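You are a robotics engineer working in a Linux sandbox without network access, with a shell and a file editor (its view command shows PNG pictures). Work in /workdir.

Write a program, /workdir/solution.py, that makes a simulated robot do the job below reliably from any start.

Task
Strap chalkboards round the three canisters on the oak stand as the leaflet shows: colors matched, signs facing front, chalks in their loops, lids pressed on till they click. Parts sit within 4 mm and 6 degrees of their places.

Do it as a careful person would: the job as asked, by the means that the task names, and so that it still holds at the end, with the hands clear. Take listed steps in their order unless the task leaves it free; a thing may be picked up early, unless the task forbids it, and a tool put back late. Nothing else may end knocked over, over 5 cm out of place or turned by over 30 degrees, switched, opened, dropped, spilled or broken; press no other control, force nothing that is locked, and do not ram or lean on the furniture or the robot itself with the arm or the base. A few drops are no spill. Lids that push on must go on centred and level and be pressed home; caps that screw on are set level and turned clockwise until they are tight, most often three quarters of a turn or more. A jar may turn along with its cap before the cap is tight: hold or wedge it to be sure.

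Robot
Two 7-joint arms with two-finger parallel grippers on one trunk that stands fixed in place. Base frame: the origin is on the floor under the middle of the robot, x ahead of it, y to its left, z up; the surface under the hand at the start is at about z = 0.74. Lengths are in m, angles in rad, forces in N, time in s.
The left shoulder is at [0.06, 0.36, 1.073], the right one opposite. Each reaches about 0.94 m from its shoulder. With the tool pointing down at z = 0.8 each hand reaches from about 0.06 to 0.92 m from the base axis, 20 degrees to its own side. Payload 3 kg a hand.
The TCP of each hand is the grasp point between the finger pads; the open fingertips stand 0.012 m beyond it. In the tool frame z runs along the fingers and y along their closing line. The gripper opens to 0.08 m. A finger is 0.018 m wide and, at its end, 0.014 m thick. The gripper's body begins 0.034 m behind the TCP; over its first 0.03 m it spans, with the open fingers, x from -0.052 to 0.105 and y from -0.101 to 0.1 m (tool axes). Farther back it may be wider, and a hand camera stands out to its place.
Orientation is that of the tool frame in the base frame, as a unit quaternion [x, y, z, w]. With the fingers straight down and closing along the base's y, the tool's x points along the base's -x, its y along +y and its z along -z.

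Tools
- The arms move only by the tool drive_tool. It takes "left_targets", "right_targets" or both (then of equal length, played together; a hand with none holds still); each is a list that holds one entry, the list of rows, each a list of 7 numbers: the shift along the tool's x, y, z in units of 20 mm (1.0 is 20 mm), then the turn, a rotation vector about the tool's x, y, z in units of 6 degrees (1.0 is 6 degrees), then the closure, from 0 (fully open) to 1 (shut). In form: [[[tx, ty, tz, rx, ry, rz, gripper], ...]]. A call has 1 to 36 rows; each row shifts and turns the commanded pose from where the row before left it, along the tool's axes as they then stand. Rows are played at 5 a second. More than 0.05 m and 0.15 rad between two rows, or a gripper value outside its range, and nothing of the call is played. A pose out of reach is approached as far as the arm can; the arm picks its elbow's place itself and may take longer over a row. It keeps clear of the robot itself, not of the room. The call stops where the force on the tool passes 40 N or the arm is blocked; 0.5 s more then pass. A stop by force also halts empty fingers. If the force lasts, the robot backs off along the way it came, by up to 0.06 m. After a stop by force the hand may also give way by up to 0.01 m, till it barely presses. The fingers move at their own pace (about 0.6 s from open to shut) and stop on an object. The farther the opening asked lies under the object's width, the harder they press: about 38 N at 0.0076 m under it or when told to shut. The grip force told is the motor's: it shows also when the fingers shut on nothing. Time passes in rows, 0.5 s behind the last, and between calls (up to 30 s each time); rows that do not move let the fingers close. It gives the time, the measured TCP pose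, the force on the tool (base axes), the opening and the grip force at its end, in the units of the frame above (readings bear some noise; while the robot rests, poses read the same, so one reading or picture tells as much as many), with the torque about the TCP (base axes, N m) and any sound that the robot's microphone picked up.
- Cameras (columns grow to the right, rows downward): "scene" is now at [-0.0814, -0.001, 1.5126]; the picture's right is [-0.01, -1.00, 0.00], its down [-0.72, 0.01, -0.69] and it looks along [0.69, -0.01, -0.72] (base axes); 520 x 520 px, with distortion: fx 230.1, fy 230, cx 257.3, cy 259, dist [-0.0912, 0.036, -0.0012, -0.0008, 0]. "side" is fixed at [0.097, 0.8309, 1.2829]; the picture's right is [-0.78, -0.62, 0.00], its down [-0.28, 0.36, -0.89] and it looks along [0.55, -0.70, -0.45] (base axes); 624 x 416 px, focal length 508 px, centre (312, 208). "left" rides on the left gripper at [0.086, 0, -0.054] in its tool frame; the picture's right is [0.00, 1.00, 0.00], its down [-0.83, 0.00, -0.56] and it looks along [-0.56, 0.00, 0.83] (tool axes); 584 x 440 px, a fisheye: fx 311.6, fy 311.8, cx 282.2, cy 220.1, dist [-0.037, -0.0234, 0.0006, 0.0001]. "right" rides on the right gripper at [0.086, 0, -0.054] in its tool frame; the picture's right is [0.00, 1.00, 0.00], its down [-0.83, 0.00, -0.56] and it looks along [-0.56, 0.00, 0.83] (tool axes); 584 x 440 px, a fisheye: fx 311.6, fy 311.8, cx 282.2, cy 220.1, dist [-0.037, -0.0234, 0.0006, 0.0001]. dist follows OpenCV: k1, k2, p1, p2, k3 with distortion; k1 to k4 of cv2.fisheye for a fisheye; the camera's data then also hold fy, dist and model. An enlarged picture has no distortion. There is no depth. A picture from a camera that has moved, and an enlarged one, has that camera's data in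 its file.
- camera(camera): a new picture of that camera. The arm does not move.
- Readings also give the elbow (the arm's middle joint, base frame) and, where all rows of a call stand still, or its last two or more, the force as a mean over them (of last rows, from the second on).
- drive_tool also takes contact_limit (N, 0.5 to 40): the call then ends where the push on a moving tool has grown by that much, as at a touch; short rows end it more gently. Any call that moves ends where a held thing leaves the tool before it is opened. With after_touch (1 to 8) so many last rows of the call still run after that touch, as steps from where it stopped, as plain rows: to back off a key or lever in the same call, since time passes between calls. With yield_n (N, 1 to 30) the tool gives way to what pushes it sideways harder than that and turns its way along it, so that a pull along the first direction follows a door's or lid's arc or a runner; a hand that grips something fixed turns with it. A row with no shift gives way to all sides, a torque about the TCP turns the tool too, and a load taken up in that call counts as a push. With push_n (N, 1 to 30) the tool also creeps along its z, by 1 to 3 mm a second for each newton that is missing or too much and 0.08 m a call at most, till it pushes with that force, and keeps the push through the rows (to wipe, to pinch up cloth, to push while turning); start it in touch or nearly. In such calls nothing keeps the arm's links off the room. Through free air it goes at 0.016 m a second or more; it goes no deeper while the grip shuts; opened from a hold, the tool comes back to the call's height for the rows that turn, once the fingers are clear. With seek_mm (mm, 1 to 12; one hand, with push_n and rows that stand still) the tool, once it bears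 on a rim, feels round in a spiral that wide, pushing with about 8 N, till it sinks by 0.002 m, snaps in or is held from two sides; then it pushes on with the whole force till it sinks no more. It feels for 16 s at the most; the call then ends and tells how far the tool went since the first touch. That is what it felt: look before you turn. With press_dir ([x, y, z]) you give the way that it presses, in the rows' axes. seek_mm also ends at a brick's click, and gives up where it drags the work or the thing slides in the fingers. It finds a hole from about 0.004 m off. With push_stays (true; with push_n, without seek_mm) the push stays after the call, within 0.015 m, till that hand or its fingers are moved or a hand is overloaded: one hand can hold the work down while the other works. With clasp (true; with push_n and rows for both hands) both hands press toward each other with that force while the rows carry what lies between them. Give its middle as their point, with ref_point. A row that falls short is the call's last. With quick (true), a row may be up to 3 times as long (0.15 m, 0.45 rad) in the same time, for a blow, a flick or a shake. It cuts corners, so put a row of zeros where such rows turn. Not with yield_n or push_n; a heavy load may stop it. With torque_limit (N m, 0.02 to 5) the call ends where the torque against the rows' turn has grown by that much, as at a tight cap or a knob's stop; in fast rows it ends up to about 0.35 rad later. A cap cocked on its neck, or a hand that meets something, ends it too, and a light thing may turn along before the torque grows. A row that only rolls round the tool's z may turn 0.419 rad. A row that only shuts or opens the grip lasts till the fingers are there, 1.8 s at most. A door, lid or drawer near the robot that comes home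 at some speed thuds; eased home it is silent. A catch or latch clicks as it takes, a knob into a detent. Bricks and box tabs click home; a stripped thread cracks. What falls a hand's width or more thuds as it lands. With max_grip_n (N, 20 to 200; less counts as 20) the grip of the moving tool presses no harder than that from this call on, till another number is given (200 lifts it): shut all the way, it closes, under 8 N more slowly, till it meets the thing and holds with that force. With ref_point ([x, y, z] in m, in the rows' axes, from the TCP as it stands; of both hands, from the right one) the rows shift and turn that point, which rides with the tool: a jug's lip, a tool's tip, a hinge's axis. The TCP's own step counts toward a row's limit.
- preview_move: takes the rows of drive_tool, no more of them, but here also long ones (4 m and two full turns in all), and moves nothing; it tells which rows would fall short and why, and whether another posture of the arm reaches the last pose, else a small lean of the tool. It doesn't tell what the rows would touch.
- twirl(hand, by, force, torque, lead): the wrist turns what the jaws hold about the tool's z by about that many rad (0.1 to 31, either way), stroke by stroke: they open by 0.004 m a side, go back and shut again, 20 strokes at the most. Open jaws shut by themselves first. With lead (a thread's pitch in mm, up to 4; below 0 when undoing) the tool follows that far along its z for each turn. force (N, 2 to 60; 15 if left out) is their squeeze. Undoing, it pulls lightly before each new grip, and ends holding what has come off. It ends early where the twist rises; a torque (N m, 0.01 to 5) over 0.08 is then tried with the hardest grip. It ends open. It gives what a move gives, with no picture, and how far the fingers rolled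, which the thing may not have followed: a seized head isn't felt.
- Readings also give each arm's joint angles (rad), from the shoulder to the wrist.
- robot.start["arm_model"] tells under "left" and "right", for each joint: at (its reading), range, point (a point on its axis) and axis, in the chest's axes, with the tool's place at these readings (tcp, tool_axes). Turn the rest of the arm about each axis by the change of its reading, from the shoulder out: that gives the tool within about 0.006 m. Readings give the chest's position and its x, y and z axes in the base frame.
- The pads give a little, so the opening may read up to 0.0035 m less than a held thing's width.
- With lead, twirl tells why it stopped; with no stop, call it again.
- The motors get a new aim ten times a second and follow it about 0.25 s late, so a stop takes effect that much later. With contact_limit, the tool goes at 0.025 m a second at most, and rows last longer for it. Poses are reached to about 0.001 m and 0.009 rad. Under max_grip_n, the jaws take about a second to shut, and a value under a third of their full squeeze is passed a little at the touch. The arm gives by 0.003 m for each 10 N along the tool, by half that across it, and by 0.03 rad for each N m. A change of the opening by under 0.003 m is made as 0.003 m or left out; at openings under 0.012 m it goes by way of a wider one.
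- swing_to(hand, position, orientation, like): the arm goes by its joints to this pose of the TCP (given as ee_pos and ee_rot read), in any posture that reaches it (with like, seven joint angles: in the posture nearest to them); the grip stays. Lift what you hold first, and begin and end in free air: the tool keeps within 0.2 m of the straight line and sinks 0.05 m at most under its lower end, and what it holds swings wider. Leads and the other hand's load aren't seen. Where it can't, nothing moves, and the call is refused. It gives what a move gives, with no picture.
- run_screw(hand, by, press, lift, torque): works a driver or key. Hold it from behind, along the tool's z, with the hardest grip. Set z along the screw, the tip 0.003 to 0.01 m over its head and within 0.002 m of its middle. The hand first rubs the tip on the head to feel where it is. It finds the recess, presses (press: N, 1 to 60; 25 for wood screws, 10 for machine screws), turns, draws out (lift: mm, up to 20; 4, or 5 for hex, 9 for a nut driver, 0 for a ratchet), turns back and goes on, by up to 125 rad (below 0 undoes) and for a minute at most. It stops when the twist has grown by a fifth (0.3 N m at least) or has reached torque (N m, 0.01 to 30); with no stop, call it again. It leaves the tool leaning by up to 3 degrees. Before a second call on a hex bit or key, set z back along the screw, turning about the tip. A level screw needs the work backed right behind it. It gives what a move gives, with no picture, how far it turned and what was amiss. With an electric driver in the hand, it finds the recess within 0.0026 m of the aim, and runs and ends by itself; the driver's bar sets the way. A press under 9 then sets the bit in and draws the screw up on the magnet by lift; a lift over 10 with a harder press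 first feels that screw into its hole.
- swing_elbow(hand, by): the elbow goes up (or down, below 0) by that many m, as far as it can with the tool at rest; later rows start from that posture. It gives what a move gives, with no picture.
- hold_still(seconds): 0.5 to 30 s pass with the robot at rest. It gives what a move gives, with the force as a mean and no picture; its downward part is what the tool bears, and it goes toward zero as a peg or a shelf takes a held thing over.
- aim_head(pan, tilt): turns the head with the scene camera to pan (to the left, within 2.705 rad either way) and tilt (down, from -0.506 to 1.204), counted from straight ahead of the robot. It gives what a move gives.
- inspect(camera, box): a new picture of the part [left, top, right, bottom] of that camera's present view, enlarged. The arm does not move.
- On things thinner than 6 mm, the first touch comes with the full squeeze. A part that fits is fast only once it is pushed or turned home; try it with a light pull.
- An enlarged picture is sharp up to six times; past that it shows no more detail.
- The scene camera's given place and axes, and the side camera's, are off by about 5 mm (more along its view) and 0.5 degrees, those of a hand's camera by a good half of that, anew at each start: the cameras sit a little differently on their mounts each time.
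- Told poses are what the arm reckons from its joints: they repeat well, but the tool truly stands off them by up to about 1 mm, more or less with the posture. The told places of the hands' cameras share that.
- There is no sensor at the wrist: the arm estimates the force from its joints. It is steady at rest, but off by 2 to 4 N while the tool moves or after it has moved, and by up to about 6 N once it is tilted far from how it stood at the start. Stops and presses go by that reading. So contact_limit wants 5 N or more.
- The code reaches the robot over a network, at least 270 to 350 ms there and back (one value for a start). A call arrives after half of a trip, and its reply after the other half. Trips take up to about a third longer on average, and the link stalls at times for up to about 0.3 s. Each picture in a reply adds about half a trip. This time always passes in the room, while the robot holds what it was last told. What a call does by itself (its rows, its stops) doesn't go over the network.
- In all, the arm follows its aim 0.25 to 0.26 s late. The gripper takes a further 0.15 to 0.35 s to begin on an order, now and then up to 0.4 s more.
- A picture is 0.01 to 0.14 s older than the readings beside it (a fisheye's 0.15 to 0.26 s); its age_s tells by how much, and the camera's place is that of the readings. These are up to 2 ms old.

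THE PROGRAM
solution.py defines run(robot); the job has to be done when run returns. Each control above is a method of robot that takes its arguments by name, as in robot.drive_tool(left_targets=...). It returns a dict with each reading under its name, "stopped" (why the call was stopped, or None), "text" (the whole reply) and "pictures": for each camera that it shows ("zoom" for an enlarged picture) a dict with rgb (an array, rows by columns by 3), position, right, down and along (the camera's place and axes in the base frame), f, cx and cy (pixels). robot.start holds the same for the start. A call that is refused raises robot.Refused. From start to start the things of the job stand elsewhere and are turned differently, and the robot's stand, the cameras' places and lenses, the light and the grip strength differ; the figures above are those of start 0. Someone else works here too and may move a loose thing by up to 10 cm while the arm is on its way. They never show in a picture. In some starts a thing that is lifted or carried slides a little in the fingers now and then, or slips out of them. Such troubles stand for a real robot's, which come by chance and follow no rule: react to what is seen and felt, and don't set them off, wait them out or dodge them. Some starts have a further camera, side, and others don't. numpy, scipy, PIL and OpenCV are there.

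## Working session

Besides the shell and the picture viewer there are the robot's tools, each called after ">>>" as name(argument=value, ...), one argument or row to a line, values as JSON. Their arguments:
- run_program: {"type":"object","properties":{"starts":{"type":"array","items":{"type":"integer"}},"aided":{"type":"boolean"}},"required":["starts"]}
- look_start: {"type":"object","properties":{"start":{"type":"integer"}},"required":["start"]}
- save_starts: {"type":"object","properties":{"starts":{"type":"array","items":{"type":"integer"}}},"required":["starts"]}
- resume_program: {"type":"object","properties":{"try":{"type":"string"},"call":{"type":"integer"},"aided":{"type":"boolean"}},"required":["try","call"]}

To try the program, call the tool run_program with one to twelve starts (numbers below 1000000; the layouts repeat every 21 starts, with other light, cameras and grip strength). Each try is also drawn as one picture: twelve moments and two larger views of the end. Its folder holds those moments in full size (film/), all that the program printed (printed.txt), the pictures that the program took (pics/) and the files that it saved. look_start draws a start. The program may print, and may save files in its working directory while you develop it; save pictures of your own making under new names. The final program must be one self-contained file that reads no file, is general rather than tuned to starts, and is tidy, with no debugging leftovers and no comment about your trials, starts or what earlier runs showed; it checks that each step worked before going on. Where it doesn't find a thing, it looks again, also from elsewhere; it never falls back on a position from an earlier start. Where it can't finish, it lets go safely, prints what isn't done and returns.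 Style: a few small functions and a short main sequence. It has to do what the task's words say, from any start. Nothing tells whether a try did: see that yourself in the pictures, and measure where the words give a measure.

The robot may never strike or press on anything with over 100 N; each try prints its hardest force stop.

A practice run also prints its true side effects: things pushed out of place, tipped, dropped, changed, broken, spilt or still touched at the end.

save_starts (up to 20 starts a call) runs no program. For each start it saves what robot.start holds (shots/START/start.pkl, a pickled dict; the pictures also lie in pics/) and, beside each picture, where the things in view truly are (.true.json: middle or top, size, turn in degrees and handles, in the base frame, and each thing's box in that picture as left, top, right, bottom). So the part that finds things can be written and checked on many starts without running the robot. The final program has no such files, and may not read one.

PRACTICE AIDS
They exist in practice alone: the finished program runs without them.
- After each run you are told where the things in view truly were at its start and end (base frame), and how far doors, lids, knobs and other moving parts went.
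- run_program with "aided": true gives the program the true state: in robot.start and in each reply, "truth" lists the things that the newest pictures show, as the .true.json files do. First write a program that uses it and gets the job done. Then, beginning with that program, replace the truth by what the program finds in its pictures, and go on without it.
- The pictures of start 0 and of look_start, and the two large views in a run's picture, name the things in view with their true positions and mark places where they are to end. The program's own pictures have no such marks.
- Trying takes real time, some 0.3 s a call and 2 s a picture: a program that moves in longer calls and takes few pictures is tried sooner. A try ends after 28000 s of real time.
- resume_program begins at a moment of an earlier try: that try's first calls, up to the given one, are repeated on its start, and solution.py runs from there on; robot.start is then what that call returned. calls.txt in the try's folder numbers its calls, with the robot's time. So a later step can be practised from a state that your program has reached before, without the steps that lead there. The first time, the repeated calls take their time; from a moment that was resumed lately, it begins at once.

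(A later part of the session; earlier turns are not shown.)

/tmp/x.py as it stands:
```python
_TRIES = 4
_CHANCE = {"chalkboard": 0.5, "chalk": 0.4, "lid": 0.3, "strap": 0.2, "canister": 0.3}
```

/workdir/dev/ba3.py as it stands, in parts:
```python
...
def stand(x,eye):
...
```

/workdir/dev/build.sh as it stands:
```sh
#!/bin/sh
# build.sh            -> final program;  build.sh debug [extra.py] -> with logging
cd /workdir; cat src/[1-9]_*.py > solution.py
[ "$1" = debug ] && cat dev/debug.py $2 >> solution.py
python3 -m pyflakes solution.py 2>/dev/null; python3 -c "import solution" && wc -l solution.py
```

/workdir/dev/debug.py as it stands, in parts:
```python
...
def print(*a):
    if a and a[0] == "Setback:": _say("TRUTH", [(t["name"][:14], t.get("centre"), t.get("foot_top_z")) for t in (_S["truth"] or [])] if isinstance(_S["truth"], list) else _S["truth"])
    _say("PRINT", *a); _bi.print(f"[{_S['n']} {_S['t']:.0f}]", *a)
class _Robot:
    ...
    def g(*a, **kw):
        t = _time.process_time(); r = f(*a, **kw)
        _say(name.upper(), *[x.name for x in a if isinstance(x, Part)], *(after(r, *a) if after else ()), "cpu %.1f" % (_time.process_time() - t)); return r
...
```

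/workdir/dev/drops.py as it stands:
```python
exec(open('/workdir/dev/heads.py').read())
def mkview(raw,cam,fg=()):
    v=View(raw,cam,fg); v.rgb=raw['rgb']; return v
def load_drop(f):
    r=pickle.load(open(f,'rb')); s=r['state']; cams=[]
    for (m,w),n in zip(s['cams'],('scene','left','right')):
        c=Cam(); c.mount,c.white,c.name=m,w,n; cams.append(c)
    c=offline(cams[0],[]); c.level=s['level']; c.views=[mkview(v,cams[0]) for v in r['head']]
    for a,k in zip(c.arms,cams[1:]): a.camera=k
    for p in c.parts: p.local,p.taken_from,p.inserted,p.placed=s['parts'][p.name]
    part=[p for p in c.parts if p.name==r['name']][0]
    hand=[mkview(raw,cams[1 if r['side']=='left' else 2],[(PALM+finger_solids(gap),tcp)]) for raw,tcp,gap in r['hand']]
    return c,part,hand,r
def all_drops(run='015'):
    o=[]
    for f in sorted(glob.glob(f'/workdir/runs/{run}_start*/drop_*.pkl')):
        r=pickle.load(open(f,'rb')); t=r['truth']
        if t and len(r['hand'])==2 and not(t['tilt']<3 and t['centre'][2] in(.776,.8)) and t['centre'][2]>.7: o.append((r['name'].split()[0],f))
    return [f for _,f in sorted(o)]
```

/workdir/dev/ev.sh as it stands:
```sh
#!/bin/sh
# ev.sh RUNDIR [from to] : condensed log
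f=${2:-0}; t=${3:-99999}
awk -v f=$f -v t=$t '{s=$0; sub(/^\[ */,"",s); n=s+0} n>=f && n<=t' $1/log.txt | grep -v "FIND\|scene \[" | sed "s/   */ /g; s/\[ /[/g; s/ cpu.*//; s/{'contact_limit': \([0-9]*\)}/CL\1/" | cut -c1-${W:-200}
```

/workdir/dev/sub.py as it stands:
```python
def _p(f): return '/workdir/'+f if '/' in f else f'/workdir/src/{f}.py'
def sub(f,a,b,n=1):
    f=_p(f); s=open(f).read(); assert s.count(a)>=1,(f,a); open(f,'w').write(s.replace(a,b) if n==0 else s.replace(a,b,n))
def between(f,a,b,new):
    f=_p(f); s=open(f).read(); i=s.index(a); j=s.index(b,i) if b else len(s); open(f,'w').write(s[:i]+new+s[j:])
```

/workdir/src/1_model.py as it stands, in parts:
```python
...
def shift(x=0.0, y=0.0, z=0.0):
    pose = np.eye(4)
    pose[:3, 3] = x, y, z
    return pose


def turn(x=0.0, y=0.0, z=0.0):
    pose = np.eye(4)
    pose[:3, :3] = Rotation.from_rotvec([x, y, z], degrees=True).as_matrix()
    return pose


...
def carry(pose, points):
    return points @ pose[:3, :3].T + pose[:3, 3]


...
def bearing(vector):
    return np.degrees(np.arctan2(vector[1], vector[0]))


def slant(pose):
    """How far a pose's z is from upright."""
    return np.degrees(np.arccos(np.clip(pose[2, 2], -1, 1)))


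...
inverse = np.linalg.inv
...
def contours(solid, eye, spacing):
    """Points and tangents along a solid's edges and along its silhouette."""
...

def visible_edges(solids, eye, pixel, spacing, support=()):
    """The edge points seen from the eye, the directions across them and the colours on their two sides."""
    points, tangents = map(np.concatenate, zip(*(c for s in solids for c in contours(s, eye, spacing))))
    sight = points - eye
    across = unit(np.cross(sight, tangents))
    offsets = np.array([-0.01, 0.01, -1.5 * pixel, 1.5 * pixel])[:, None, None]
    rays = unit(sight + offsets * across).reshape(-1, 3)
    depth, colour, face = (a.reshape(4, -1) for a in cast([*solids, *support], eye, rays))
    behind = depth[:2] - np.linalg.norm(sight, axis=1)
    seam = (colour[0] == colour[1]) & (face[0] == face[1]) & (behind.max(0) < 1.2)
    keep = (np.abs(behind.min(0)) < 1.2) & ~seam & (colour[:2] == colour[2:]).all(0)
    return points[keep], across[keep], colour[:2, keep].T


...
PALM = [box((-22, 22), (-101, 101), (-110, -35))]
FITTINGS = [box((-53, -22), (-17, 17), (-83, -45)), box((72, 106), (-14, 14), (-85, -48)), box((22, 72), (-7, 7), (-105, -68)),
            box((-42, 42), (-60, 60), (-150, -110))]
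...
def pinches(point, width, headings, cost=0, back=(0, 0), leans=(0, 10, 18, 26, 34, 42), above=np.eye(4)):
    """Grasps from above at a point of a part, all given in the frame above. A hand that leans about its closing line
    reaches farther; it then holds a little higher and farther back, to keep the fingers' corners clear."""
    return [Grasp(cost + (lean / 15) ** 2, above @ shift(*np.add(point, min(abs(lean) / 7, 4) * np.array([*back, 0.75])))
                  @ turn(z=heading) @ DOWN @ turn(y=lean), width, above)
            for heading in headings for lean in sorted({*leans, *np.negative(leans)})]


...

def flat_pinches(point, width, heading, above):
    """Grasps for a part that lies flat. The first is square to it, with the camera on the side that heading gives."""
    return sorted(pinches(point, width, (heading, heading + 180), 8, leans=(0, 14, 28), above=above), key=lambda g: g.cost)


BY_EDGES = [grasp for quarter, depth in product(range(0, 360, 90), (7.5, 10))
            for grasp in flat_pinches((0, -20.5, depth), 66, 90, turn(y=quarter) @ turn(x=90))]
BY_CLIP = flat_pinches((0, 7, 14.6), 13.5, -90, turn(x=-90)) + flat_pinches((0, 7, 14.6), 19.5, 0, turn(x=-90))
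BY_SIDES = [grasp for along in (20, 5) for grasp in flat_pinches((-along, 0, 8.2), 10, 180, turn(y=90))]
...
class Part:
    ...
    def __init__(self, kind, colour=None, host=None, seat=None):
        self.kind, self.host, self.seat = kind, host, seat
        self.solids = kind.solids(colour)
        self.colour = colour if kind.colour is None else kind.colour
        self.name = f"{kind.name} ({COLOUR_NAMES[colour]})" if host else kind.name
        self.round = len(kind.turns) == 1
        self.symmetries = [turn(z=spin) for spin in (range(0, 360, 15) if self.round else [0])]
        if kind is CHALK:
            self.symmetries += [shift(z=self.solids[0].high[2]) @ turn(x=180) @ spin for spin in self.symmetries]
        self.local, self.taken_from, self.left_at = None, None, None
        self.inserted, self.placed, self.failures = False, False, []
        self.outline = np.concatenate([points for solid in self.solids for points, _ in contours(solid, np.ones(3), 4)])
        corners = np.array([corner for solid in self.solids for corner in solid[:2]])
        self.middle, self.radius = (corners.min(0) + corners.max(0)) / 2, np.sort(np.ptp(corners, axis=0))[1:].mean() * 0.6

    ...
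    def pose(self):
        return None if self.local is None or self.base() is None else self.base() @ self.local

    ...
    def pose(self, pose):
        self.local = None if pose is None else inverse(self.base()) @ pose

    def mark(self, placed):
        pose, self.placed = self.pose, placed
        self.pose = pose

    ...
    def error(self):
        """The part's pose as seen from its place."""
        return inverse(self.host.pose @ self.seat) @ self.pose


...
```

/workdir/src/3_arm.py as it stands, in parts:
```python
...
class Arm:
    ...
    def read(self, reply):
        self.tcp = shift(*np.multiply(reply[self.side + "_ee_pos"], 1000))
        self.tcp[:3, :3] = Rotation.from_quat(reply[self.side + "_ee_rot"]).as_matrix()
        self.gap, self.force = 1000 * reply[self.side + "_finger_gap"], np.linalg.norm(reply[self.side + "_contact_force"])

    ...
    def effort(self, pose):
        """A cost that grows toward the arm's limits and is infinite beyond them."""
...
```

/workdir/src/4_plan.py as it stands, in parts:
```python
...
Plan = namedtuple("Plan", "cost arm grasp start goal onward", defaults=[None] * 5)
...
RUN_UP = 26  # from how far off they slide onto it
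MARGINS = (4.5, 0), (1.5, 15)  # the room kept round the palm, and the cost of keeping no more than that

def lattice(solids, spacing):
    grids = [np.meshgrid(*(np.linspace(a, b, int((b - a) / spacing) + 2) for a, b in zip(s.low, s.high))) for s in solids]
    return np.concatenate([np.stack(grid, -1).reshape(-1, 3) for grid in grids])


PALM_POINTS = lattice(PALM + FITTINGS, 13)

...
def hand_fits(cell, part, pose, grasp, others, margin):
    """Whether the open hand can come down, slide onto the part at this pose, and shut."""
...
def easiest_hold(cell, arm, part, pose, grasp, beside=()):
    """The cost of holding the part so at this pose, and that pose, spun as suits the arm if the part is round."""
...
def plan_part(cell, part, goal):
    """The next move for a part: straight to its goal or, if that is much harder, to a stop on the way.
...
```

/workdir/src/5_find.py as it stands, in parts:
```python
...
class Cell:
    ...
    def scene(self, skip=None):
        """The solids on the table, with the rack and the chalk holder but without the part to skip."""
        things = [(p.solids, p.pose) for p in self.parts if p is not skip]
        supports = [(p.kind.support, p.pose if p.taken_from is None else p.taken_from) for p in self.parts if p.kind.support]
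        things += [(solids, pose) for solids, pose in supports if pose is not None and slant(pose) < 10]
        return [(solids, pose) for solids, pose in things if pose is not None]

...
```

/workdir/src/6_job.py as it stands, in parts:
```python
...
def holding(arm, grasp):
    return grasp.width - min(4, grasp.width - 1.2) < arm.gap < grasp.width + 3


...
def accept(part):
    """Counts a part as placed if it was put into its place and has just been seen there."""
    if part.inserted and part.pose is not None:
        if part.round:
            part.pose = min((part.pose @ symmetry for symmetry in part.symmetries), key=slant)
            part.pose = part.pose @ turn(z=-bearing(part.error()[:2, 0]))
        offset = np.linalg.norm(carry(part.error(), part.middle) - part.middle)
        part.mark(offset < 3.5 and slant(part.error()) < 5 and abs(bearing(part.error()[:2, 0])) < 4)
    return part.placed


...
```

View /tmp/a.png

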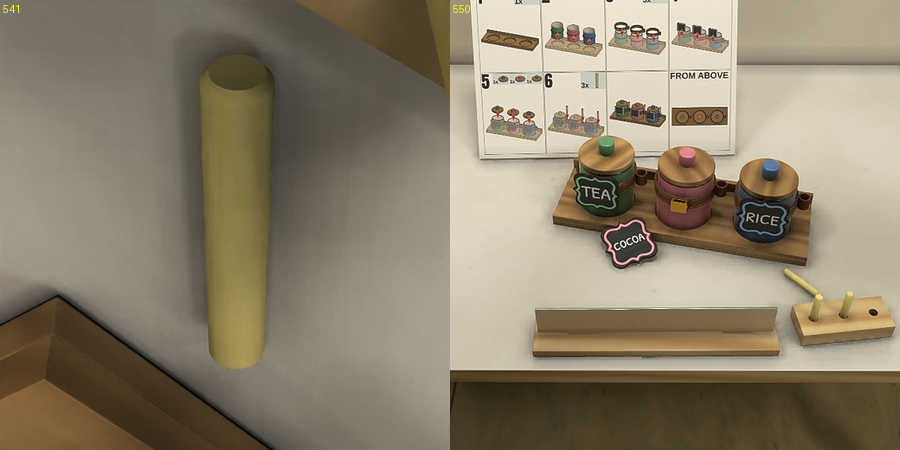

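```bash
cd /workdir; cp -r src dev/src_run023; python3 - <<'E'
import sys; sys.path.insert(0,'dev')
from sub import *
sub('6_job','return grasp.width - min(4, grasp.width - 1.2) < arm.gap < grasp.width + 3','return max(0.9 * grasp.width - 3, 1.2) < arm.gap < grasp.width + 3')
sub('1_model','def visible_edges(','''def outline(solids):
    return np.concatenate([points for solid in solids for points, _ in contours(solid, np.ones(3), 4)])


def visible_edges(''')
sub('1_model','''        self.outline = np.concatenate([points for solid in self.solids for points, _ in contours(solid, np.ones(3), 4)])
''','''        self.outline = outline(self.solids)
''')
sub('4_plan','PALM_POINTS = lattice(PALM + FITTINGS, 13)','PALM_POINTS = np.concatenate([lattice(PALM + FITTINGS, 14), outline(PALM + FITTINGS)])')
between('1_model','BY_EDGES = [','BY_CLIP =','''BY_EDGES = [grasp for quarter in range(0, 360, 90)
            for point, tipped in (((0, -20.5, 7.5), 90), ((0, -20.5, 10), 90), ((0, 0, 24), 0))
            for grasp in fallen_pinches(point, 66, 90, turn(y=quarter) @ turn(x=tipped))]
''')
sub('1_model','flat_pinches','fallen_pinches',0)
sub('1_model','Grasps for a part that lies flat. The first','Grasps for a part that has fallen. The first')
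sub('6_job','''        part.mark(offset < 3.5 and slant(part.error()) < 5 and abs(bearing(part.error()[:2, 0])) < 4)''',
'''        askew = max(abs(bearing(p.error()[:2, 0])) for p in (part, part.host) if p.host)
        part.mark(offset < 3.5 and slant(part.error()) < 5 and askew < 3)''')
sub('6_job','has just been seen there."""','has just been seen there, facing the front."""')
E
dev/build.sh; cat > dev/huntplan.py <<'E'
# huntplan.py hunt_N.pkl... : plan from a recorded hunt
exec(open('/workdir/dev/drops.py').read())
def gname(g): return '%g/%d'%(g.width,round(np.degrees(np.arcsin((inverse(g.above)@g.pose)[2,0]))))
def show(pl): return 'none' if pl.arm is None else f'{pl.arm.side[0]} {gname(pl.grasp)}'+(' > '+show(pl.onward) if pl.onward else ' to %s'%pl.goal[:3,3].round())
for f in sys.argv[1:]:
    c,p,_,r=load_drop(f); c.bare=lambda pts: pts[:,0].min()>380
    t=time.time(); n=sum(easiest_hold(c,a,p,p.pose,g)[0]<np.inf for a in c.arms for g in p.kind.grasps)
    pl=plan_part(c,p,shift(z=p.kind.drop)@p.host.pose@p.seat)[0] if n else Plan(np.inf)
    print(f[-26:],p.name,'at',carry(inverse(c.stand.pose)@p.pose,p.middle).round(),n,'holds | cost %.1f'%pl.cost,show(pl),'%.0fs'%(time.time()-t),flush=True)
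E
OMP_NUM_THREADS=1 python3 dev/huntplan.py runs/023_start130/hunt_253.pkl runs/023_start131/hunt_323.pkl runs/023_start132/hunt_307.pkl runs/023_start135/hunt_362.pkl runs/023_start133/hunt_341.pkl & OMP_NUM_THREADS=1 timeout 560 python3 dev/plantest.py $(seq 0 19) > /tmp/pt.txt 2>&1; wait; cut -c1-230 /tmp/pt.txt | tail -22
```

```text
1397 solution.py
/023_start130/hunt_253.pkl chalkboard (green) at [-58. -76.  12.] 0 holds | cost inf none 1s
/023_start131/hunt_323.pkl chalkboard (pink) at [ -7. -64.  38.] 0 holds | cost inf none 0s
/023_start132/hunt_307.pkl chalkboard (pink) at [-63. -84.  12.] 0 holds | cost inf none 1s
/023_start135/hunt_362.pkl chalkboard (pink) at [-49. -89.  24.] 0 holds | cost inf none 0s
/023_start133/hunt_341.pkl chalkboard (green) at [  24. -102.    6.] 8 holds | cost 8.3 r 66/0 > l 3.6/0 to [757. 147. 825.] 6s
 0 l+00/0.0 l-26/4.5 l-18/2.4 | r+26/4.6 r+10/1.2 r+00L/2.3>r+00/0.7 | l+00/0.0 l+00/0.0 r+00/0.0 | l+26/5.5 l+10/1.0 l+26/3.9 | l-10/0.5 r-10/0.5 r+00/0.0 10
 1 l+00/0.0 l-10/0.7 r-18/2.9 | r+10/1.2>>l+00/1.0 r+10/1.2 r+26/9.7 | l+00/0.0 l+00/0.2 r+00/0.0 | l+18/2.1 l+18/1.9 l+26/4.4 | l-10/0.7 r-10/0.8 r+00/0.0 14
 2 r-10/0.5 l-18/3.7>r+00/0.0 r+00/0.0 | r+00/0.9 r+00/0.8 r+00L/2.3 | r+00/0.1 r+00/0.0 r+00/0.0 | l+26/4.2 r+26/4.2 l+00/0.0>r+00/0.0 | r-10/0.5 r+00/0.0 r+00/0.0 8
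 3 l+00/0.0 l+00/0.0 r+00/0.0 | r+10/1.4 r+00/0.8 r+18/2.9 | l+00/0.0 r+00/0.0 r+00/0.0 | l+00/0.2 l+00/0.5 l+18/2.0 | l+00/0.2 r+00/0.0 r+00/0.0 6
 4 l+00/0.0 l-18/1.8 r+00/0.0 | r+10/1.1 r+10L/2.8 r+18/4.7 | l+00/0.0 r+00/0.0 r+00/0.0 | l+10/0.7 l+18/2.8 l+00/0.0>r+00/0.0 | r-10/0.6 r+00/0.0 r+00/0.0 9
 5 l+00/0.2 l-18/2.9 r+00/0.0 | r+10/1.7 r+00/0.8 r+00W/5.3>r+00/0.6 | l-10/0.5 r+00/0.0 r+00/0.0 | l+18/2.4 l+26/4.1 l+00/0.0>r+00/0.4 | r-18/1.8 r-10/0.5 r+00/0.1 12
 6 l+00/0.0 l+00/0.1 r+00/0.0 | r+00/0.6 r+00/8.2 r+18/9.2 | r+00/0.0 r+00/0.0 r+00/0.0 | l-18/3.6 l+10/1.0 l+18/3.6 | r+00/0.1 r+00/0.0 r+00/0.0 18
 7 l+00/0.0 l-10/1.3 r-18/2.3 | r+18/2.4>>l+10/1.1 r+10/2.3 r+10L/6.0 | l+00/0.0 l-10/0.7 r+00/0.2 | l+26/6.6 l+18/2.3 l+00/0.0>r+18/3.7 | l-10/0.8 r-18/2.5 r-10/0.9 12
 8 r+00/0.0 l-18/3.5 r+00/0.0 | r+00L/2.1 r+00L/2.4 r+00L/6.7 | r+00/0.1 r+00/0.1 r+00/0.1 | l+18/7.2 r+00/0.1 r+26/6.6 | r+00/0.0 r+00/0.0 r+00/0.0 8
 9 l+00/0.0 l-10/1.5 r+00/0.0 | r+00/0.8 r+00L/2.3 r+18L/9.1 | l+00/0.0 r+00/0.0 r+00/0.1 | l-10/3.7 r+10/1.4 l+00/0.0>r+00/0.0 | r+00/0.0 r+00/0.0 r+00/0.0 15
10 l+00/0.3 l-18/3.3 r+00/0.2 | r+18/2.4 r+00/1.0 r+18/3.1 | l+00/0.0 r+00/0.2 r+00/0.0 | l+10/1.5 l+26/4.3 l+00/0.0>r+18/2.6 | l-18/1.9 r-10/0.7 r-10/0.4 7
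11 r+00/0.1 l-18/2.9 r+00/0.0 | r+00/0.7 r+00L/2.2 r-18W/5.7>r+00/0.6 | r+00/0.0 r+00/0.0 r+00/0.0 | l-18/1.6 r+18/3.1 l+00/0.0>r+00/0.0 | r-10/0.4 r+00/0.0 r+00/0.0 14
12 l+00/0.0 l+00/0.0 r+00/0.0 | r+00/0.8 r+10/2.5 r+00L/2.5 | l+00/0.0 r+00/0.0 r+00/0.0 | l+00/0.2 l+00/0.5 l+18/2.7 | l+00/0.0 r+00/0.0 r+00/0.0 7
13 l-18/2.6 l-42/16.7 r+00/0.0 | r+10/1.2 r+00L/4.4 r-18/9.9 | r-10/0.7 r+00/0.0 r+00/0.0 | l+26/4.7 r+26/4.2 l+00/0.0>r+10/0.8 | r-10/1.4 r-10/0.5 r-10/0.5 15
14 l+00/0.0 l-10/0.6 r+00/0.1 | r+10/1.5 r+00/0.8 r+18/3.6 | l+00/0.0 r+00/0.0 r+00/0.0 | l+10/1.2 l+10/1.7 l+34/6.8 | l-10/0.5 r-10/0.4 r+00/0.0 7
15 l+00/0.0 l-10/1.3 r+00/0.0 | r+00/0.7 r+00/0.8 r+10/1.3 | r+00/0.0 r+00/0.0 r+00/0.0 | l+10/1.1 l+18/2.3 l+00/0.0>r+00/0.0 | r+00/0.2 r+00/0.0 r+00/0.0 5
16 l-10/1.1 l-34/6.8 r+00/0.1 | r+10/2.1 r-10/2.6 r+00L/2.3 | l+00/0.6 r+00/0.0 r+00/0.0 | l+18/2.3 l+26/6.0 l+00/0.0>r+10/1.1 | r-18/1.8 r-10/0.5 r+00/0.0 8
17 r-10/0.5 l-34/10.8 r+00/0.0 | r+00/0.9 r+18/2.8 r+00/8.2 | r+00/0.1 r+00/0.0 r+00/0.0 | l+18/2.3 l+26/3.9 l+00/0.0>r+00/0.0 | r+00/0.3 r+00/0.0 r+00/0.0 12
18 l+00/0.0 l-10/0.5 r-10/0.9 | r+18/2.2 r+00/0.7 r+18/6.4 | l+00/0.0 l+00/0.0 r+00/0.0 | l-10/0.6 l+00/0.2 l+18/2.1 | l+00/0.0 r-10/0.4 r+00/0.0 10
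19 l+00/0.0 l-18/1.7 r+00/0.0 | r+00/0.8 r+00/0.9 r-18/16.3 | r+00/0.0 r+00/0.0 r+00/0.1 | l-18/3.6 l+18/2.4 l+00/0.0>r+00/0.1 | r+00/0.0 r+00/0.0 r+00/0.0 15
```

```bash
cd /workdir; cat > dev/block.py <<'E'
exec(open('/workdir/dev/drops.py').read())
L=(0,7,14,21,28,35,42,50)
def fam():
    for q in range(0,360,90):
        for y in (-20.5,20.5):
            for d in (7.5,10): yield f'edge q{q} y{y} d{d}',pinches((0,y,d),66,(90,270),leans=L,above=turn(y=q)@turn(x=90))
        for z in (24,28): yield f'upedge q{q} z{z}',pinches((0,0,z),66,(90,270),leans=L,above=turn(y=q))
        for x in (-22,0,22): yield f'faces q{q} x{x}',pinches((x,0,32),3.6,(0,180),leans=L,above=turn(y=q))
        yield f'backedge q{q}',pinches((0,-20.5,9),66,(90,270),leans=L,above=turn(y=q)@turn(x=-90))
    yield 'clipx',pinches((0,7,14.6),13.5,(90,270),leans=L,above=turn(x=-90))
    yield 'clipz',pinches((0,7,14.6),19.5,(0,180),leans=L,above=turn(x=-90))
for f in sys.argv[1:]:
    c,p,_,r=load_drop(f); others=c.scene(p); print(f); o=[]
    for name,gs in fam():
        for g in gs:
            if min(a.effort(p.pose@g.pose) for a in c.arms)<np.inf:
                for m in (4.5,1.5,0,-2,-4):
                    if hand_fits(c,p,p.pose,g,others,m): o.append((-m,name,round(np.degrees(np.arcsin((inverse(g.above)@g.pose)[2,0]))))); break
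    print('  ',sorted(o)[:10])
E
OMP_NUM_THREADS=1 python3 dev/block.py runs/023_start130/hunt_253.pkl runs/023_start131/hunt_323.pkl runs/023_start132/hunt_307.pkl runs/023_start135/hunt_362.pkl
```

```text
runs/023_start130/hunt_253.pkl
   [(0, 'edge q0 y-20.5 d10', -7), (0, 'edge q0 y-20.5 d10', 0), (0, 'edge q180 y20.5 d10', -7), (0, 'edge q180 y20.5 d10', 0), (2, 'edge q0 y-20.5 d10', 0), (2, 'edge q0 y-20.5 d10', 7), (2, 'edge q0 y-20.5 d10', 7), (2, 'edge q0 y-20.5 d10', 14), (2, 'edge q0 y-20.5 d10', 14), (2, 'edge q0 y-20.5 d10', 21)]
runs/023_start131/hunt_323.pkl
   [(-1.5, 'upedge q0 z24', 35), (-1.5, 'upedge q0 z28', 35), (0, 'upedge q0 z24', 28), (0, 'upedge q0 z28', 28), (2, 'edge q0 y20.5 d10', -50), (2, 'edge q0 y20.5 d10', -42), (2, 'edge q0 y20.5 d10', -35), (2, 'edge q0 y20.5 d10', -28), (2, 'edge q0 y20.5 d10', -21), (2, 'edge q0 y20.5 d10', 50)]
runs/023_start132/hunt_307.pkl
   []
runs/023_start135/hunt_362.pkl
   [(2, 'backedge q270', -50), (2, 'backedge q270', -42), (2, 'backedge q270', -35), (2, 'backedge q270', -28), (2, 'backedge q270', -21), (2, 'backedge q270', 42), (2, 'backedge q270', 50), (4, 'backedge q270', 21), (4, 'backedge q270', 28), (4, 'backedge q270', 35)]
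```

```bash
cd /workdir; python3 - <<'E'
import sys; sys.path.insert(0,'dev')
from sub import *
sub('4_plan','MARGINS = (4.5, 0), (1.5, 15) ','MARGINS = (4.5, 0), (1.5, 15), (0, 25) ')
E
printf '_TRIES = 3\n_CHANCE = {"chalkboard": 0.6, "chalk": 0.3}\n' > /tmp/x.py; cat /tmp/x.py dev/drop.py > /tmp/y.py; dev/build.sh; OMP_NUM_THREADS=1 python3 dev/huntplan.py runs/023_start130/hunt_253.pkl runs/023_start131/hunt_323.pkl; dev/build.sh debug /tmp/y.py
```

```text
1397 solution.py
/023_start130/hunt_253.pkl chalkboard (green) at [-58. -76.  12.] 2 holds | cost 33.5 l 66/0 to [456. -53. 747.] 15s
/023_start131/hunt_323.pkl chalkboard (pink) at [ -7. -64.  38.] 2 holds | cost 37.0 l 66/28 to [744. -62. 824.] 2s
1528 solution.py
```

>>> run_program(
  starts=[130,133,136,137],
  aided=true,
)

```text
start 130: the program ran to its end; ended at 1355 s after 606 calls; force stops 0; side effects: none; picture: runs/024_start130/film.png
truly, at the start (base frame, m): oak stand middle [0.776, -0.073, 0.758], turned -89.0 degrees; green enamel canister middle [0.655, 0.188, 0.785], turned -90.0 degrees; leather strap middle [0.893, -0.349, 0.749], turned -76.0 degrees; green bordered chalkboard middle [0.575, -0.136, 0.8], turned -95.0 degrees; yellow chalk middle [0.498, -0.232, 0.776], turned -93.0 degrees; pink enamel canister middle [0.778, 0.192, 0.785], turned 146.0 degrees; leather strap middle [0.726, -0.339, 0.749], turned -96.0 degrees; pink bordered chalkboard middle [0.595, 0.073, 0.8], turned -95.0 degrees; yellow chalk middle [0.496, -0.272, 0.776], turned -93.0 degrees; blue enamel canister middle [0.55, 0.212, 0.785], turned -90.0 degrees; leather strap middle [0.546, -0.442, 0.749], turned -65.0 degrees; blue bordered chalkboard middle [0.585, -0.031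, 0.8], turned -95.0 degrees; yellow chalk middle [0.494, -0.312, 0.776], turned -93.0 degrees; green knobbed lid middle [0.783, 0.343, 0.758], turned 2.0 degrees; pink knobbed lid middle [0.551, 0.349, 0.758], turned 5.0 degrees; blue knobbed lid middle [0.669, 0.366, 0.758], turned -9.0 degrees
truly, at the end (base frame, m): oak stand middle [0.777, -0.073, 0.758], turned -89.0 degrees; green enamel canister middle [0.772, 0.042, 0.795], turned -119.0 degrees; leather strap middle [0.772, -0.197, 0.811], turned -89.0 degrees; green bordered chalkboard middle [0.719, 0.043, 0.82], turned -89.0 degrees; yellow chalk middle [0.773, -0.127, 0.836], turned -98.0 degrees; pink enamel canister middle [0.774, -0.073, 0.795], turned 130.0 degrees; leather strap middle [0.767, 0.035, 0.811], turned -89.0 degrees; pink bordered chalkboard middle [0.721, -0.073, 0.82], turned -91.0 degrees; yellow chalk middle [0.778, -0.241, 0.836], turned -171.0 degrees; blue enamel canister middle [0.775, -0.189, 0.795], turned -130.0 degrees; leather strap middle [0.77, -0.082, 0.811], turned -91.0 degrees; blue bordered chalkboard middle [0.701, -0.145, 0.751], turned -96.0 degrees; yellow chalk middle [0.772, -0.01, 0.836], turned -109.0 degrees; green knobbed lid middle [0.772, 0.042, 0.851], turned -95.0 degrees; pink knobbed lid middle [0.774, -0.073, 0.851], turned -158.0 degrees; blue knobbed lid middle [0.775, -0.189, 0.851], turned -49.0 degrees
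[258 461] Setback: the right arm was stopped: the held thing left the tool (made)
[275 523] Setback: no hand can take the chalkboard (blue) to its place
[299 640] Setback: the fingers met something above the chalkboard (blue)
[318 705] Setback: no hand can take the chalkboard (blue) to its place
[335 796] Setback: no hand can take the chalkboard (blue) to its place
[470 1063] Setback: the right arm was stopped: the held thing left the tool (made)
[526 1158] Setback: the right arm was stopped: the held thing left the tool (made)
[604 1354] Not done: chalkboard (blue)

start 133: the program ran to its end; ended at 1857 s after 719 calls; force stops 0; side effects: none; picture: runs/024_start133/film.png
truly, at the start (base frame, m): oak stand middle [0.823, 0.036, 0.758], turned -87.0 degrees; green enamel canister middle [0.694, 0.29, 0.785], turned -87.0 degrees; leather strap middle [0.842, -0.3, 0.749], turned -76.0 degrees; green bordered chalkboard middle [0.602, -0.037, 0.8], turned -97.0 degrees; yellow chalk middle [0.578, -0.173, 0.776], turned -109.0 degrees; pink enamel canister middle [0.841, 0.29, 0.785], turned -98.0 degrees; leather strap middle [0.687, -0.243, 0.749], turned -94.0 degrees; pink bordered chalkboard middle [0.627, 0.171, 0.8], turned -97.0 degrees; yellow chalk middle [0.565, -0.211, 0.776], turned -109.0 degrees; blue enamel canister middle [0.576, 0.304, 0.785], turned -93.0 degrees; leather strap middle [0.637, -0.441, 0.749], turned -78.0 degrees; blue bordered chalkboard middle [0.614, 0.067, 0.8], turned -97.0 degrees; yellow chalk middle [0.552, -0.249, 0.776], turned -109.0 degrees; green knobbed lid middle [0.902, 0.413, 0.758], turned 1.0 degrees; pink knobbed lid middle [0.598, 0.442, 0.758], turned 5.0 degrees; blue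 knobbed lid middle [0.741, 0.416, 0.758], turned -15.0 degrees
truly, at the end (base frame, m): oak stand middle [0.824, 0.035, 0.758], turned -87.0 degrees; green enamel canister middle [0.813, 0.151, 0.795], turned -119.0 degrees; leather strap middle [0.809, 0.143, 0.811], turned -87.0 degrees; green bordered chalkboard middle [0.731, 0.063, 0.749], turned -60.0 degrees; yellow chalk middle [0.816, 0.099, 0.836], turned -49.0 degrees; pink enamel canister middle [0.819, 0.037, 0.795], turned -113.0 degrees; leather strap middle [0.816, 0.028, 0.811], turned -86.0 degrees; pink bordered chalkboard middle [0.753, -0.003, 0.753], turned -160.0 degrees; yellow chalk middle [0.829, -0.134, 0.836], turned -76.0 degrees; blue enamel canister middle [0.827, -0.081, 0.795], turned -120.0 degrees; leather strap middle [0.824, -0.089, 0.811], turned -87.0 degrees; blue bordered chalkboard middle [0.775, -0.084, 0.82], turned -86.0 degrees; yellow chalk middle [0.823, -0.016, 0.836], turned -143.0 degrees; green knobbed lid middle [0.813, 0.151, 0.851], turned 42.0 degrees; pink knobbed lid middle [0.819, 0.037, 0.851], turned -146.0 degrees; blue knobbed lid middle [0.827, -0.081, 0.851], turned -144.0 degrees
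[138 263] Setback: the strap (green) is not where it was seen
[247 503] Setback: the left arm was stopped: the held thing left the tool (made)
[274 597] Setback: the right arm was stopped: stopped in row 3 (right hand): the held thing left the tool; the commanded pose is now the measured one
[293 662] Setback: no hand can take the chalkboard (green) to its place
[315 718] Setback: the left arm was stopped: the held thing left the tool (made)
[332 781] Setback: no hand can take the chalkboard (pink) to its place
[354 845] Setback: the right arm was stopped: the held thing left the tool (made)
[440 1086] Setback: no hand can take the chalkboard (green) to its place
[457 1170] Setback: no hand can take the chalkboard (pink) to its place
[474 1259] Setback: no hand can take the chalkboard (green) to its place
[491 1346] Setback: no hand can take the chalkboard (pink) to its place
[637 1640] Setback: the right arm was stopped: the held thing left the tool (made)
[675 1747] Setback: the chalk (blue) would not go into its place
[718 1856] Not done: chalkboard (green), chalkboard (pink)

start 136: the program ran to its end; ended at 1280 s after 522 calls; force stops 0; side effects: none; picture: runs/024_start136/film.png
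truly, at the start (base frame, m): oak stand middle [0.813, -0.048, 0.758], turned -88.0 degrees; green enamel canister middle [0.691, 0.239, 0.785], turned -93.0 degrees; leather strap middle [0.907, -0.316, 0.749], turned -82.0 degrees; green bordered chalkboard middle [0.622, -0.086, 0.8], turned -90.0 degrees; yellow chalk middle [0.557, -0.195, 0.776], turned -71.0 degrees; pink enamel canister middle [0.86, 0.25, 0.785], turned -103.0 degrees; leather strap middle [0.74, -0.318, 0.749], turned -102.0 degrees; pink bordered chalkboard middle [0.621, 0.124, 0.8], turned -90.0 degrees; yellow chalk middle [0.57, -0.233, 0.776], turned -71.0 degrees; blue enamel canister middle [0.565, 0.251, 0.785], turned -91.0 degrees; leather strap middle [0.673, -0.459, 0.749], turned -104.0 degrees; blue bordered chalkboard middle [0.621, 0.019, 0.8], turned -90.0 degrees; yellow chalk middle [0.584, -0.271, 0.776], turned -71.0 degrees; green knobbed lid middle [0.826, 0.408, 0.758], turned 24.0 degrees; pink knobbed lid middle [0.583, 0.391, 0.758], turned -9.0 degrees; blue knobbed lid middle [0.708, 0.395, 0.758], turned -9.0 degrees
truly, at the end (base frame, m): oak stand middle [0.813, -0.048, 0.758], turned -88.0 degrees; green enamel canister middle [0.805, 0.067, 0.795], turned -137.0 degrees; leather strap middle [0.809, -0.171, 0.811], turned -90.0 degrees; green bordered chalkboard middle [0.739, 0.002, 0.752], turned -92.0 degrees; yellow chalk middle [0.807, 0.014, 0.836], turned 8.0 degrees; pink enamel canister middle [0.809, -0.048, 0.795], turned -117.0 degrees; leather strap middle [0.802, 0.059, 0.811], turned -88.0 degrees; pink bordered chalkboard middle [0.757, -0.05, 0.82], turned -88.0 degrees; yellow chalk middle [0.814, -0.215, 0.836], turned -81.0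 degrees; blue enamel canister middle [0.813, -0.163, 0.795], turned -146.0 degrees; leather strap middle [0.806, -0.057, 0.811], turned -88.0 degrees; blue bordered chalkboard middle [0.701, 0.02, 0.748], turned -42.0 degrees; yellow chalk middle [0.811, -0.101, 0.836], turned -90.0 degrees; green knobbed lid middle [0.805, 0.067, 0.851], turned -44.0 degrees; pink knobbed lid middle [0.809, -0.048, 0.851], turned -173.0 degrees; blue knobbed lid middle [0.813, -0.163, 0.851], turned -93.0 degrees
[210 383] Setback: the left arm was stopped: the held thing left the tool (made)
[227 445] Setback: no hand can take the chalkboard (green) to its place
[272 545] Setback: the right arm was stopped: the held thing left the tool (made)
[289 608] Setback: no hand can take the chalkboard (blue) to its place
[306 694] Setback: no hand can take the chalkboard (green) to its place
[323 785] Setback: no hand can take the chalkboard (blue) to its place
[340 873] Setback: no hand can take the chalkboard (green) to its place
[357 962] Setback: no hand can take the chalkboard (blue) to its place
[521 1279] Not done: chalkboard (green), chalkboard (blue)

start 137: the program ran to its end; ended at 1994 s after 825 calls; force stops 0; side effects: none; picture: runs/024_start137/film.png
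truly, at the start (base frame, m): oak stand middle [0.767, -0.117, 0.758], turned -91.0 degrees; green enamel canister middle [0.642, 0.146, 0.785], turned -94.0 degrees; leather strap middle [0.843, -0.447, 0.749], turned 68.0 degrees; green bordered chalkboard middle [0.595, -0.195, 0.8], turned -93.0 degrees; yellow chalk middle [0.499, -0.299, 0.776], turned -81.0 degrees; pink enamel canister middle [0.795, 0.142, 0.785], turned -89.0 degrees; leather strap middle [0.629, -0.388, 0.749], turned -103.0 degrees; pink bordered chalkboard middle [0.605, 0.015, 0.8], turned -93.0 degrees; yellow chalk middle [0.505, -0.338, 0.776], turned -81.0 degrees; blue enamel canister middle [0.519, 0.147, 0.785], turned -97.0 degrees; leather strap middle [0.567, -0.562, 0.749], turned -53.0 degrees; blue bordered chalkboard middle [0.6, -0.09, 0.8], turned -93.0 degrees; yellow chalk middle [0.511, -0.378, 0.776], turned -81.0 degrees; green knobbed lid middle [0.819, 0.274, 0.758], turned -28.0 degrees; pink knobbed lid middle [0.539, 0.311, 0.758], turned 22.0 degrees; blue knobbed lid middle [0.666, 0.265, 0.758], turned 19.0 degrees
truly, at the end (base frame, m): oak stand middle [0.768, -0.117, 0.758], turned -91.0 degrees; green enamel canister middle [0.765, -0.001, 0.795], turned -90.0 degrees; leather strap middle [0.758, -0.242, 0.811], turned -91.0 degrees; green bordered chalkboard middle [0.713, -0.001, 0.82], turned -91.0 degrees; yellow chalk middle [0.761, -0.287, 0.836], turned -21.0 degrees; pink enamel canister middle [0.763, -0.117, 0.795], turned -100.0 degrees; leather strap middle [0.762, -0.01, 0.811], turned -91.0 degrees; pink bordered chalkboard middle [0.671, -0.016, 0.745], turned -99.0 degrees; yellow chalk middle [0.762, -0.17, 0.836], turned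 -71.0 degrees; blue enamel canister middle [0.763, -0.234, 0.795], turned -129.0 degrees; leather strap middle [0.758, -0.125, 0.811], turned -91.0 degrees; blue bordered chalkboard middle [0.529, 0.144, 0.745], turned 90.0 degrees; yellow chalk middle [0.765, -0.054, 0.836], turned -63.0 degrees; green knobbed lid middle [0.765, -0.001, 0.851], turned -17.0 degrees; pink knobbed lid middle [0.763, -0.117, 0.851], turned -81.0 degrees; blue knobbed lid middle [0.763, -0.234, 0.851], turned -1.0 degrees
[260 490] Setback: the right arm was stopped: the held thing left the tool (made)
[277 552] Setback: no hand can take the chalkboard (pink) to its place
[299 609] Setback: the right arm was stopped: the held thing left the tool (made)
[406 921] Setback: the chalkboard (blue) was not found
[423 983] Setback: no hand can take the chalkboard (pink) to its place
[494 1208] Setback: the chalkboard (blue) was not found
[511 1270] Setback: no hand can take the chalkboard (pink) to its place
[582 1500] Setback: the chalkboard (blue) was not found
[749 1796] Setback: the right arm was stopped: the held thing left the tool (made)
[824 1993] Not done: chalkboard (pink), chalkboard (blue)
```

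```bash
cd /workdir; dev/build.sh; grep -h "DROPPED chalkboard" runs/024_start*/log.txt | cut -c1-200; OMP_NUM_THREADS=1 python3 dev/block.py runs/024_start130/hunt_275.pkl runs/024_start133/hunt_293.pkl runs/024_start133/hunt_332.pkl runs/024_start136/hunt_227.pkl runs/024_start136/hunt_289.pkl runs/024_start137/hunt_277.pkl | cut -c1-200; grep "FIND_FALLEN\|SURVEY" runs/024_start137/log.txt | awk -F'[][]' '{split($2,a," "); if (a[1]>299 && a[1]<407) print}' | cut -c1-170
```

```text
1397 solution.py
[258  461.2] DROPPED chalkboard (blue) [ 711.4 -190.1  955.7] {'centre': [0.705, -0.147, 0.753], 'yaw': -98.0, 'tilt': 68, 'foot_top_z': [0.733, 0.772]} stand [776.21 -72.9  -89.17]
[247  502.7] DROPPED chalkboard (green) [717.  105.8 954. ] {'centre': [0.742, 0.072, 0.751], 'yaw': -92.0, 'tilt': 70, 'foot_top_z': [0.733, 0.768]} stand [822.72  35.45 -86.61]
[315  718.1] DROPPED chalkboard (pink) [755.6  34.  952.9] {'centre': [0.754, 0.015, 0.78], 'yaw': -64.0, 'tilt': 54, 'foot_top_z': [0.729, 0.831]} stand [822.72  35.45 -86.61]
[354  845.0] DROPPED chalkboard (blue) [686.2  -7.8 954.6] {'centre': [0.7, 0.038, 0.747], 'yaw': -77.0, 'tilt': 80, 'foot_top_z': [0.735, 0.759]} stand [822.72  35.45 -86.61]
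[210  383.4] DROPPED chalkboard (green) [727.4  47.4 954.5] {'centre': [0.739, 0.002, 0.752], 'yaw': -92.0, 'tilt': 67, 'foot_top_z': [0.734, 0.771]} stand [812.94 -46.4  -87.97]
[272  545.1] DROPPED chalkboard (blue) [661.7 -40.5 954.6] {'centre': [0.701, 0.02, 0.748], 'yaw': -42.0, 'tilt': 80, 'foot_top_z': [0.732, 0.764]} stand [812.94 -46.4  -87.97]
[260  489.7] DROPPED chalkboard (pink) [650.  -50.9 956.2] {'centre': [0.671, -0.016, 0.745], 'yaw': -99.0, 'tilt': 98, 'foot_top_z': [0.736, 0.755]} stand [ 767.57 -116.02  -90.63]
[299  609.0] DROPPED chalkboard (blue) [ 698.2 -233.2  952.2] {'centre': [0.657, -0.243, 0.752], 'yaw': -85.0, 'tilt': 78, 'foot_top_z': [0.739, 0.765]} stand [ 767.57 -116.02  -90.63]
runs/024_start130/hunt_275.pkl
   [(2, 'edge q0 y-20.5 d10', 14), (2, 'edge q0 y-20.5 d10', 21), (2, 'edge q0 y-20.5 d10', 21), (2, 'edge q0 y-20.5 d7.5', 21), (2, 'edge q180 y20.5 d10', 14), (2, 'edge q180 y20.5 d10', 21), (2, 'ed
runs/024_start133/hunt_293.pkl
   []
runs/024_start133/hunt_332.pkl
   [(2, 'edge q270 y20.5 d10', -50), (2, 'edge q270 y20.5 d10', -42), (2, 'edge q270 y20.5 d10', 42), (2, 'edge q270 y20.5 d10', 50), (2, 'edge q270 y20.5 d7.5', -50), (2, 'edge q270 y20.5 d7.5', -42)
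runs/024_start136/hunt_227.pkl
   [(2, 'edge q0 y-20.5 d10', 7), (2, 'edge q0 y-20.5 d10', 7), (2, 'edge q0 y-20.5 d10', 14), (2, 'edge q0 y-20.5 d10', 14), (2, 'edge q0 y-20.5 d10', 21), (2, 'edge q0 y-20.5 d10', 28), (2, 'edge q0
runs/024_start136/hunt_289.pkl
   [(2, 'edge q270 y-20.5 d10', 21), (2, 'edge q270 y-20.5 d10', 35), (2, 'edge q90 y20.5 d10', 21), (2, 'edge q90 y20.5 d10', 35), (4, 'edge q270 y-20.5 d10', -35), (4, 'edge q270 y-20.5 d10', -28), 
runs/024_start137/hunt_277.pkl
   [(2, 'edge q0 y-20.5 d10', -42), (2, 'edge q0 y-20.5 d10', 42), (2, 'edge q180 y20.5 d10', -42), (2, 'edge q180 y20.5 d10', 42)]
[302  609.0] SURVEY sts:768,-116,-91 chp:670,-15,-72 chb:None lig:820,276,17 lip:539,313,27 lib:667,267,20 chg:498,-298,-27 chp:504,-338,-30 chb:510,-377,-33 cpu 1.4
[309  627.2] FIND_FALLEN chalkboard (blue) 0.80 at [ 698.4  -232.9   750.02] (array([ 656.61, -241.74,  751.89]), 'tilt 91') cpu 23.3
[338  716.0] SURVEY sts:768,-116,-91 chp:670,-15,-72 chb:None lig:820,277,17 lip:539,313,27 lib:667,267,20 chg:498,-298,-27 chp:504,-338,-30 chb:511,-377,-33 cpu 1.6
[345  732.1] FIND_FALLEN chalkboard (blue) 0.43 at [600.     0.   750.02] (array([ 702.61, -117.68,  768.85]), 'tilt 84') cpu 118.5
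[359  792.4] FIND_FALLEN chalkboard (blue) 0.49 at [1016.   -220.    750.02] (array([ 915.04, -116.4 ,  810.29]), 'tilt 94') cpu 95.5
```

```bash
cd /workdir; cat > dev/block.py <<'E'
exec(open('/workdir/dev/drops.py').read())
L=(0,7,14,21,28,35)
def fam():
    for q in range(0,360,90):
        for y in (-20.5,-27):
            for d in (7.5,10.5):
                for sk in (0,-8,8): yield f'e{y:.0f}/{d:.0f}/{sk}',pinches((0,y,d),66,(90+sk,270+sk),leans=L,above=turn(y=q)@turn(x=90))
        for z in (24,): yield f'upedge',pinches((0,0,z),66,(90,270),leans=L,above=turn(y=q))
        for y in (-20.5,-27): yield f'back{y:.0f}',pinches((0,y,10.8),66,(90,270),leans=L,above=turn(y=q)@turn(x=-90))
    yield 'clipx',pinches((0,7,14.6),13.5,(90,270),leans=L,above=turn(x=-90))
    yield 'clipz',pinches((0,7,14.6),19.5,(0,180),leans=L,above=turn(x=-90))
for f in sys.argv[1:]:
    c,p,_,r=load_drop(f); others=c.scene(p); o={}
    for name,gs in fam():
        for g in gs:
            if min(a.effort(p.pose@g.pose) for a in c.arms)<np.inf and hand_fits(c,p,p.pose,g,others,0):
                m=next(m for m in (4.5,1.5,0) if hand_fits(c,p,p.pose,g,others,m)); o.setdefault(name,[]).append((m,round(np.degrees(np.arcsin((inverse(g.above)@g.pose)[2,0])))))
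    rel=inverse(c.stand.pose)@p.pose; n=-rel[:3,1]
    tw=min(abs((bearing(rel[:2,k])+45)%90-45) for k in(0,2))
    print(f[-25:-4],carry(rel,p.middle).round(),'face z %.2f'%n[2],'twist %.0f'%tw,{k:max(v) for k,v in o.items()},flush=True)
E
OMP_NUM_THREADS=1 python3 dev/block.py runs/024_start130/hunt_275.pkl runs/024_start133/hunt_293.pkl runs/024_start133/hunt_332.pkl runs/024_start136/hunt_227.pkl runs/024_start136/hunt_289.pkl runs/024_start137/hunt_277.pkl runs/023_start130/hunt_253.pkl runs/023_start131/hunt_323.pkl runs/023_start132/hunt_307.pkl runs/023_start135/hunt_362.pkl | cut -c1-300; W=150 dev/ev.sh runs/024_start130 294 299 | grep -v TRUTH
```

```text
024_start130/hunt_275 [ 73. -72.  14.] face z 0.92 twist 9 {'e-20/8/8': (1.5, 21), 'e-20/10/0': (0, 14), 'e-20/10/8': (4.5, 21), 'e-27/8/8': (1.5, 28), 'e-27/10/0': (1.5, 21), 'e-27/10/8': (1.5, 28)}
024_start133/hunt_293 [-27. -83.  12.] face z 0.95 twist 23 {'e-20/10/-8': (0, 21), 'e-27/10/-8': (0, 21)}
024_start133/hunt_332 [ 16. -71.  42.] face z 0.34 twist 22 {}
024_start136/hunt_227 [-51. -73.  14.] face z 0.92 twist 4 {'e-20/10/0': (0, 0), 'e-20/10/8': (1.5, -7)}
024_start136/hunt_289 [ -71. -110.   11.] face z 0.98 twist 43 {}
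024_start137/hunt_277 [-100.  -99.    7.] face z 0.99 twist 9 {'e-20/8/8': (4.5, -14), 'e-20/10/8': (4.5, -14)}
023_start130/hunt_253 [-58. -76.  12.] face z 0.93 twist 3 {'e-20/10/0': (0, 0)}
023_start131/hunt_323 [ -7. -64.  38.] face z -0.00 twist 0 {'upedge': (1.5, 35)}
023_start132/hunt_307 [-63. -84.  12.] face z 0.96 twist 35 {}
023_start135/hunt_362 [-49. -89.  24.] face z -0.81 twist 2 {}
[294 632.8] drive r 5 [669.5 -144.2 817. ] F [-1.2 -0.2 0.1] gap 79.4 
[295 632.8] fit#515 chalkboard (blue) right [295] share 0.78 moved [-1.13 -0.31 -0.35 -0.3 0.48 -0.08] at [702.06 -147.48 755.3 -47. 59.3 -83.02]
[296 634.5] drive r 1 [669.2 -144. 782.6] F [-0.2 -0.6 0.7] gap 79.4 
[297 636.6] drive r 6 [676.7 -144.6 764.5] F [-1. -0.7 1.5] gap 79.4 CL7 STOP row 6 (right hand): the force on the tool changed by as much as 
[298 638.4] drive r 5 [676.5 -144.5 764.4] F [-0.7 -0.3 1.8] gap 79.4 
[299 640.4] drive r 6 [665.8 -144.9 817.8] F [-1.5 0.9 -0.9] gap 79.4 
[299 640.4] PRINT Setback: the fingers met something above the chalkboard (blue)
```

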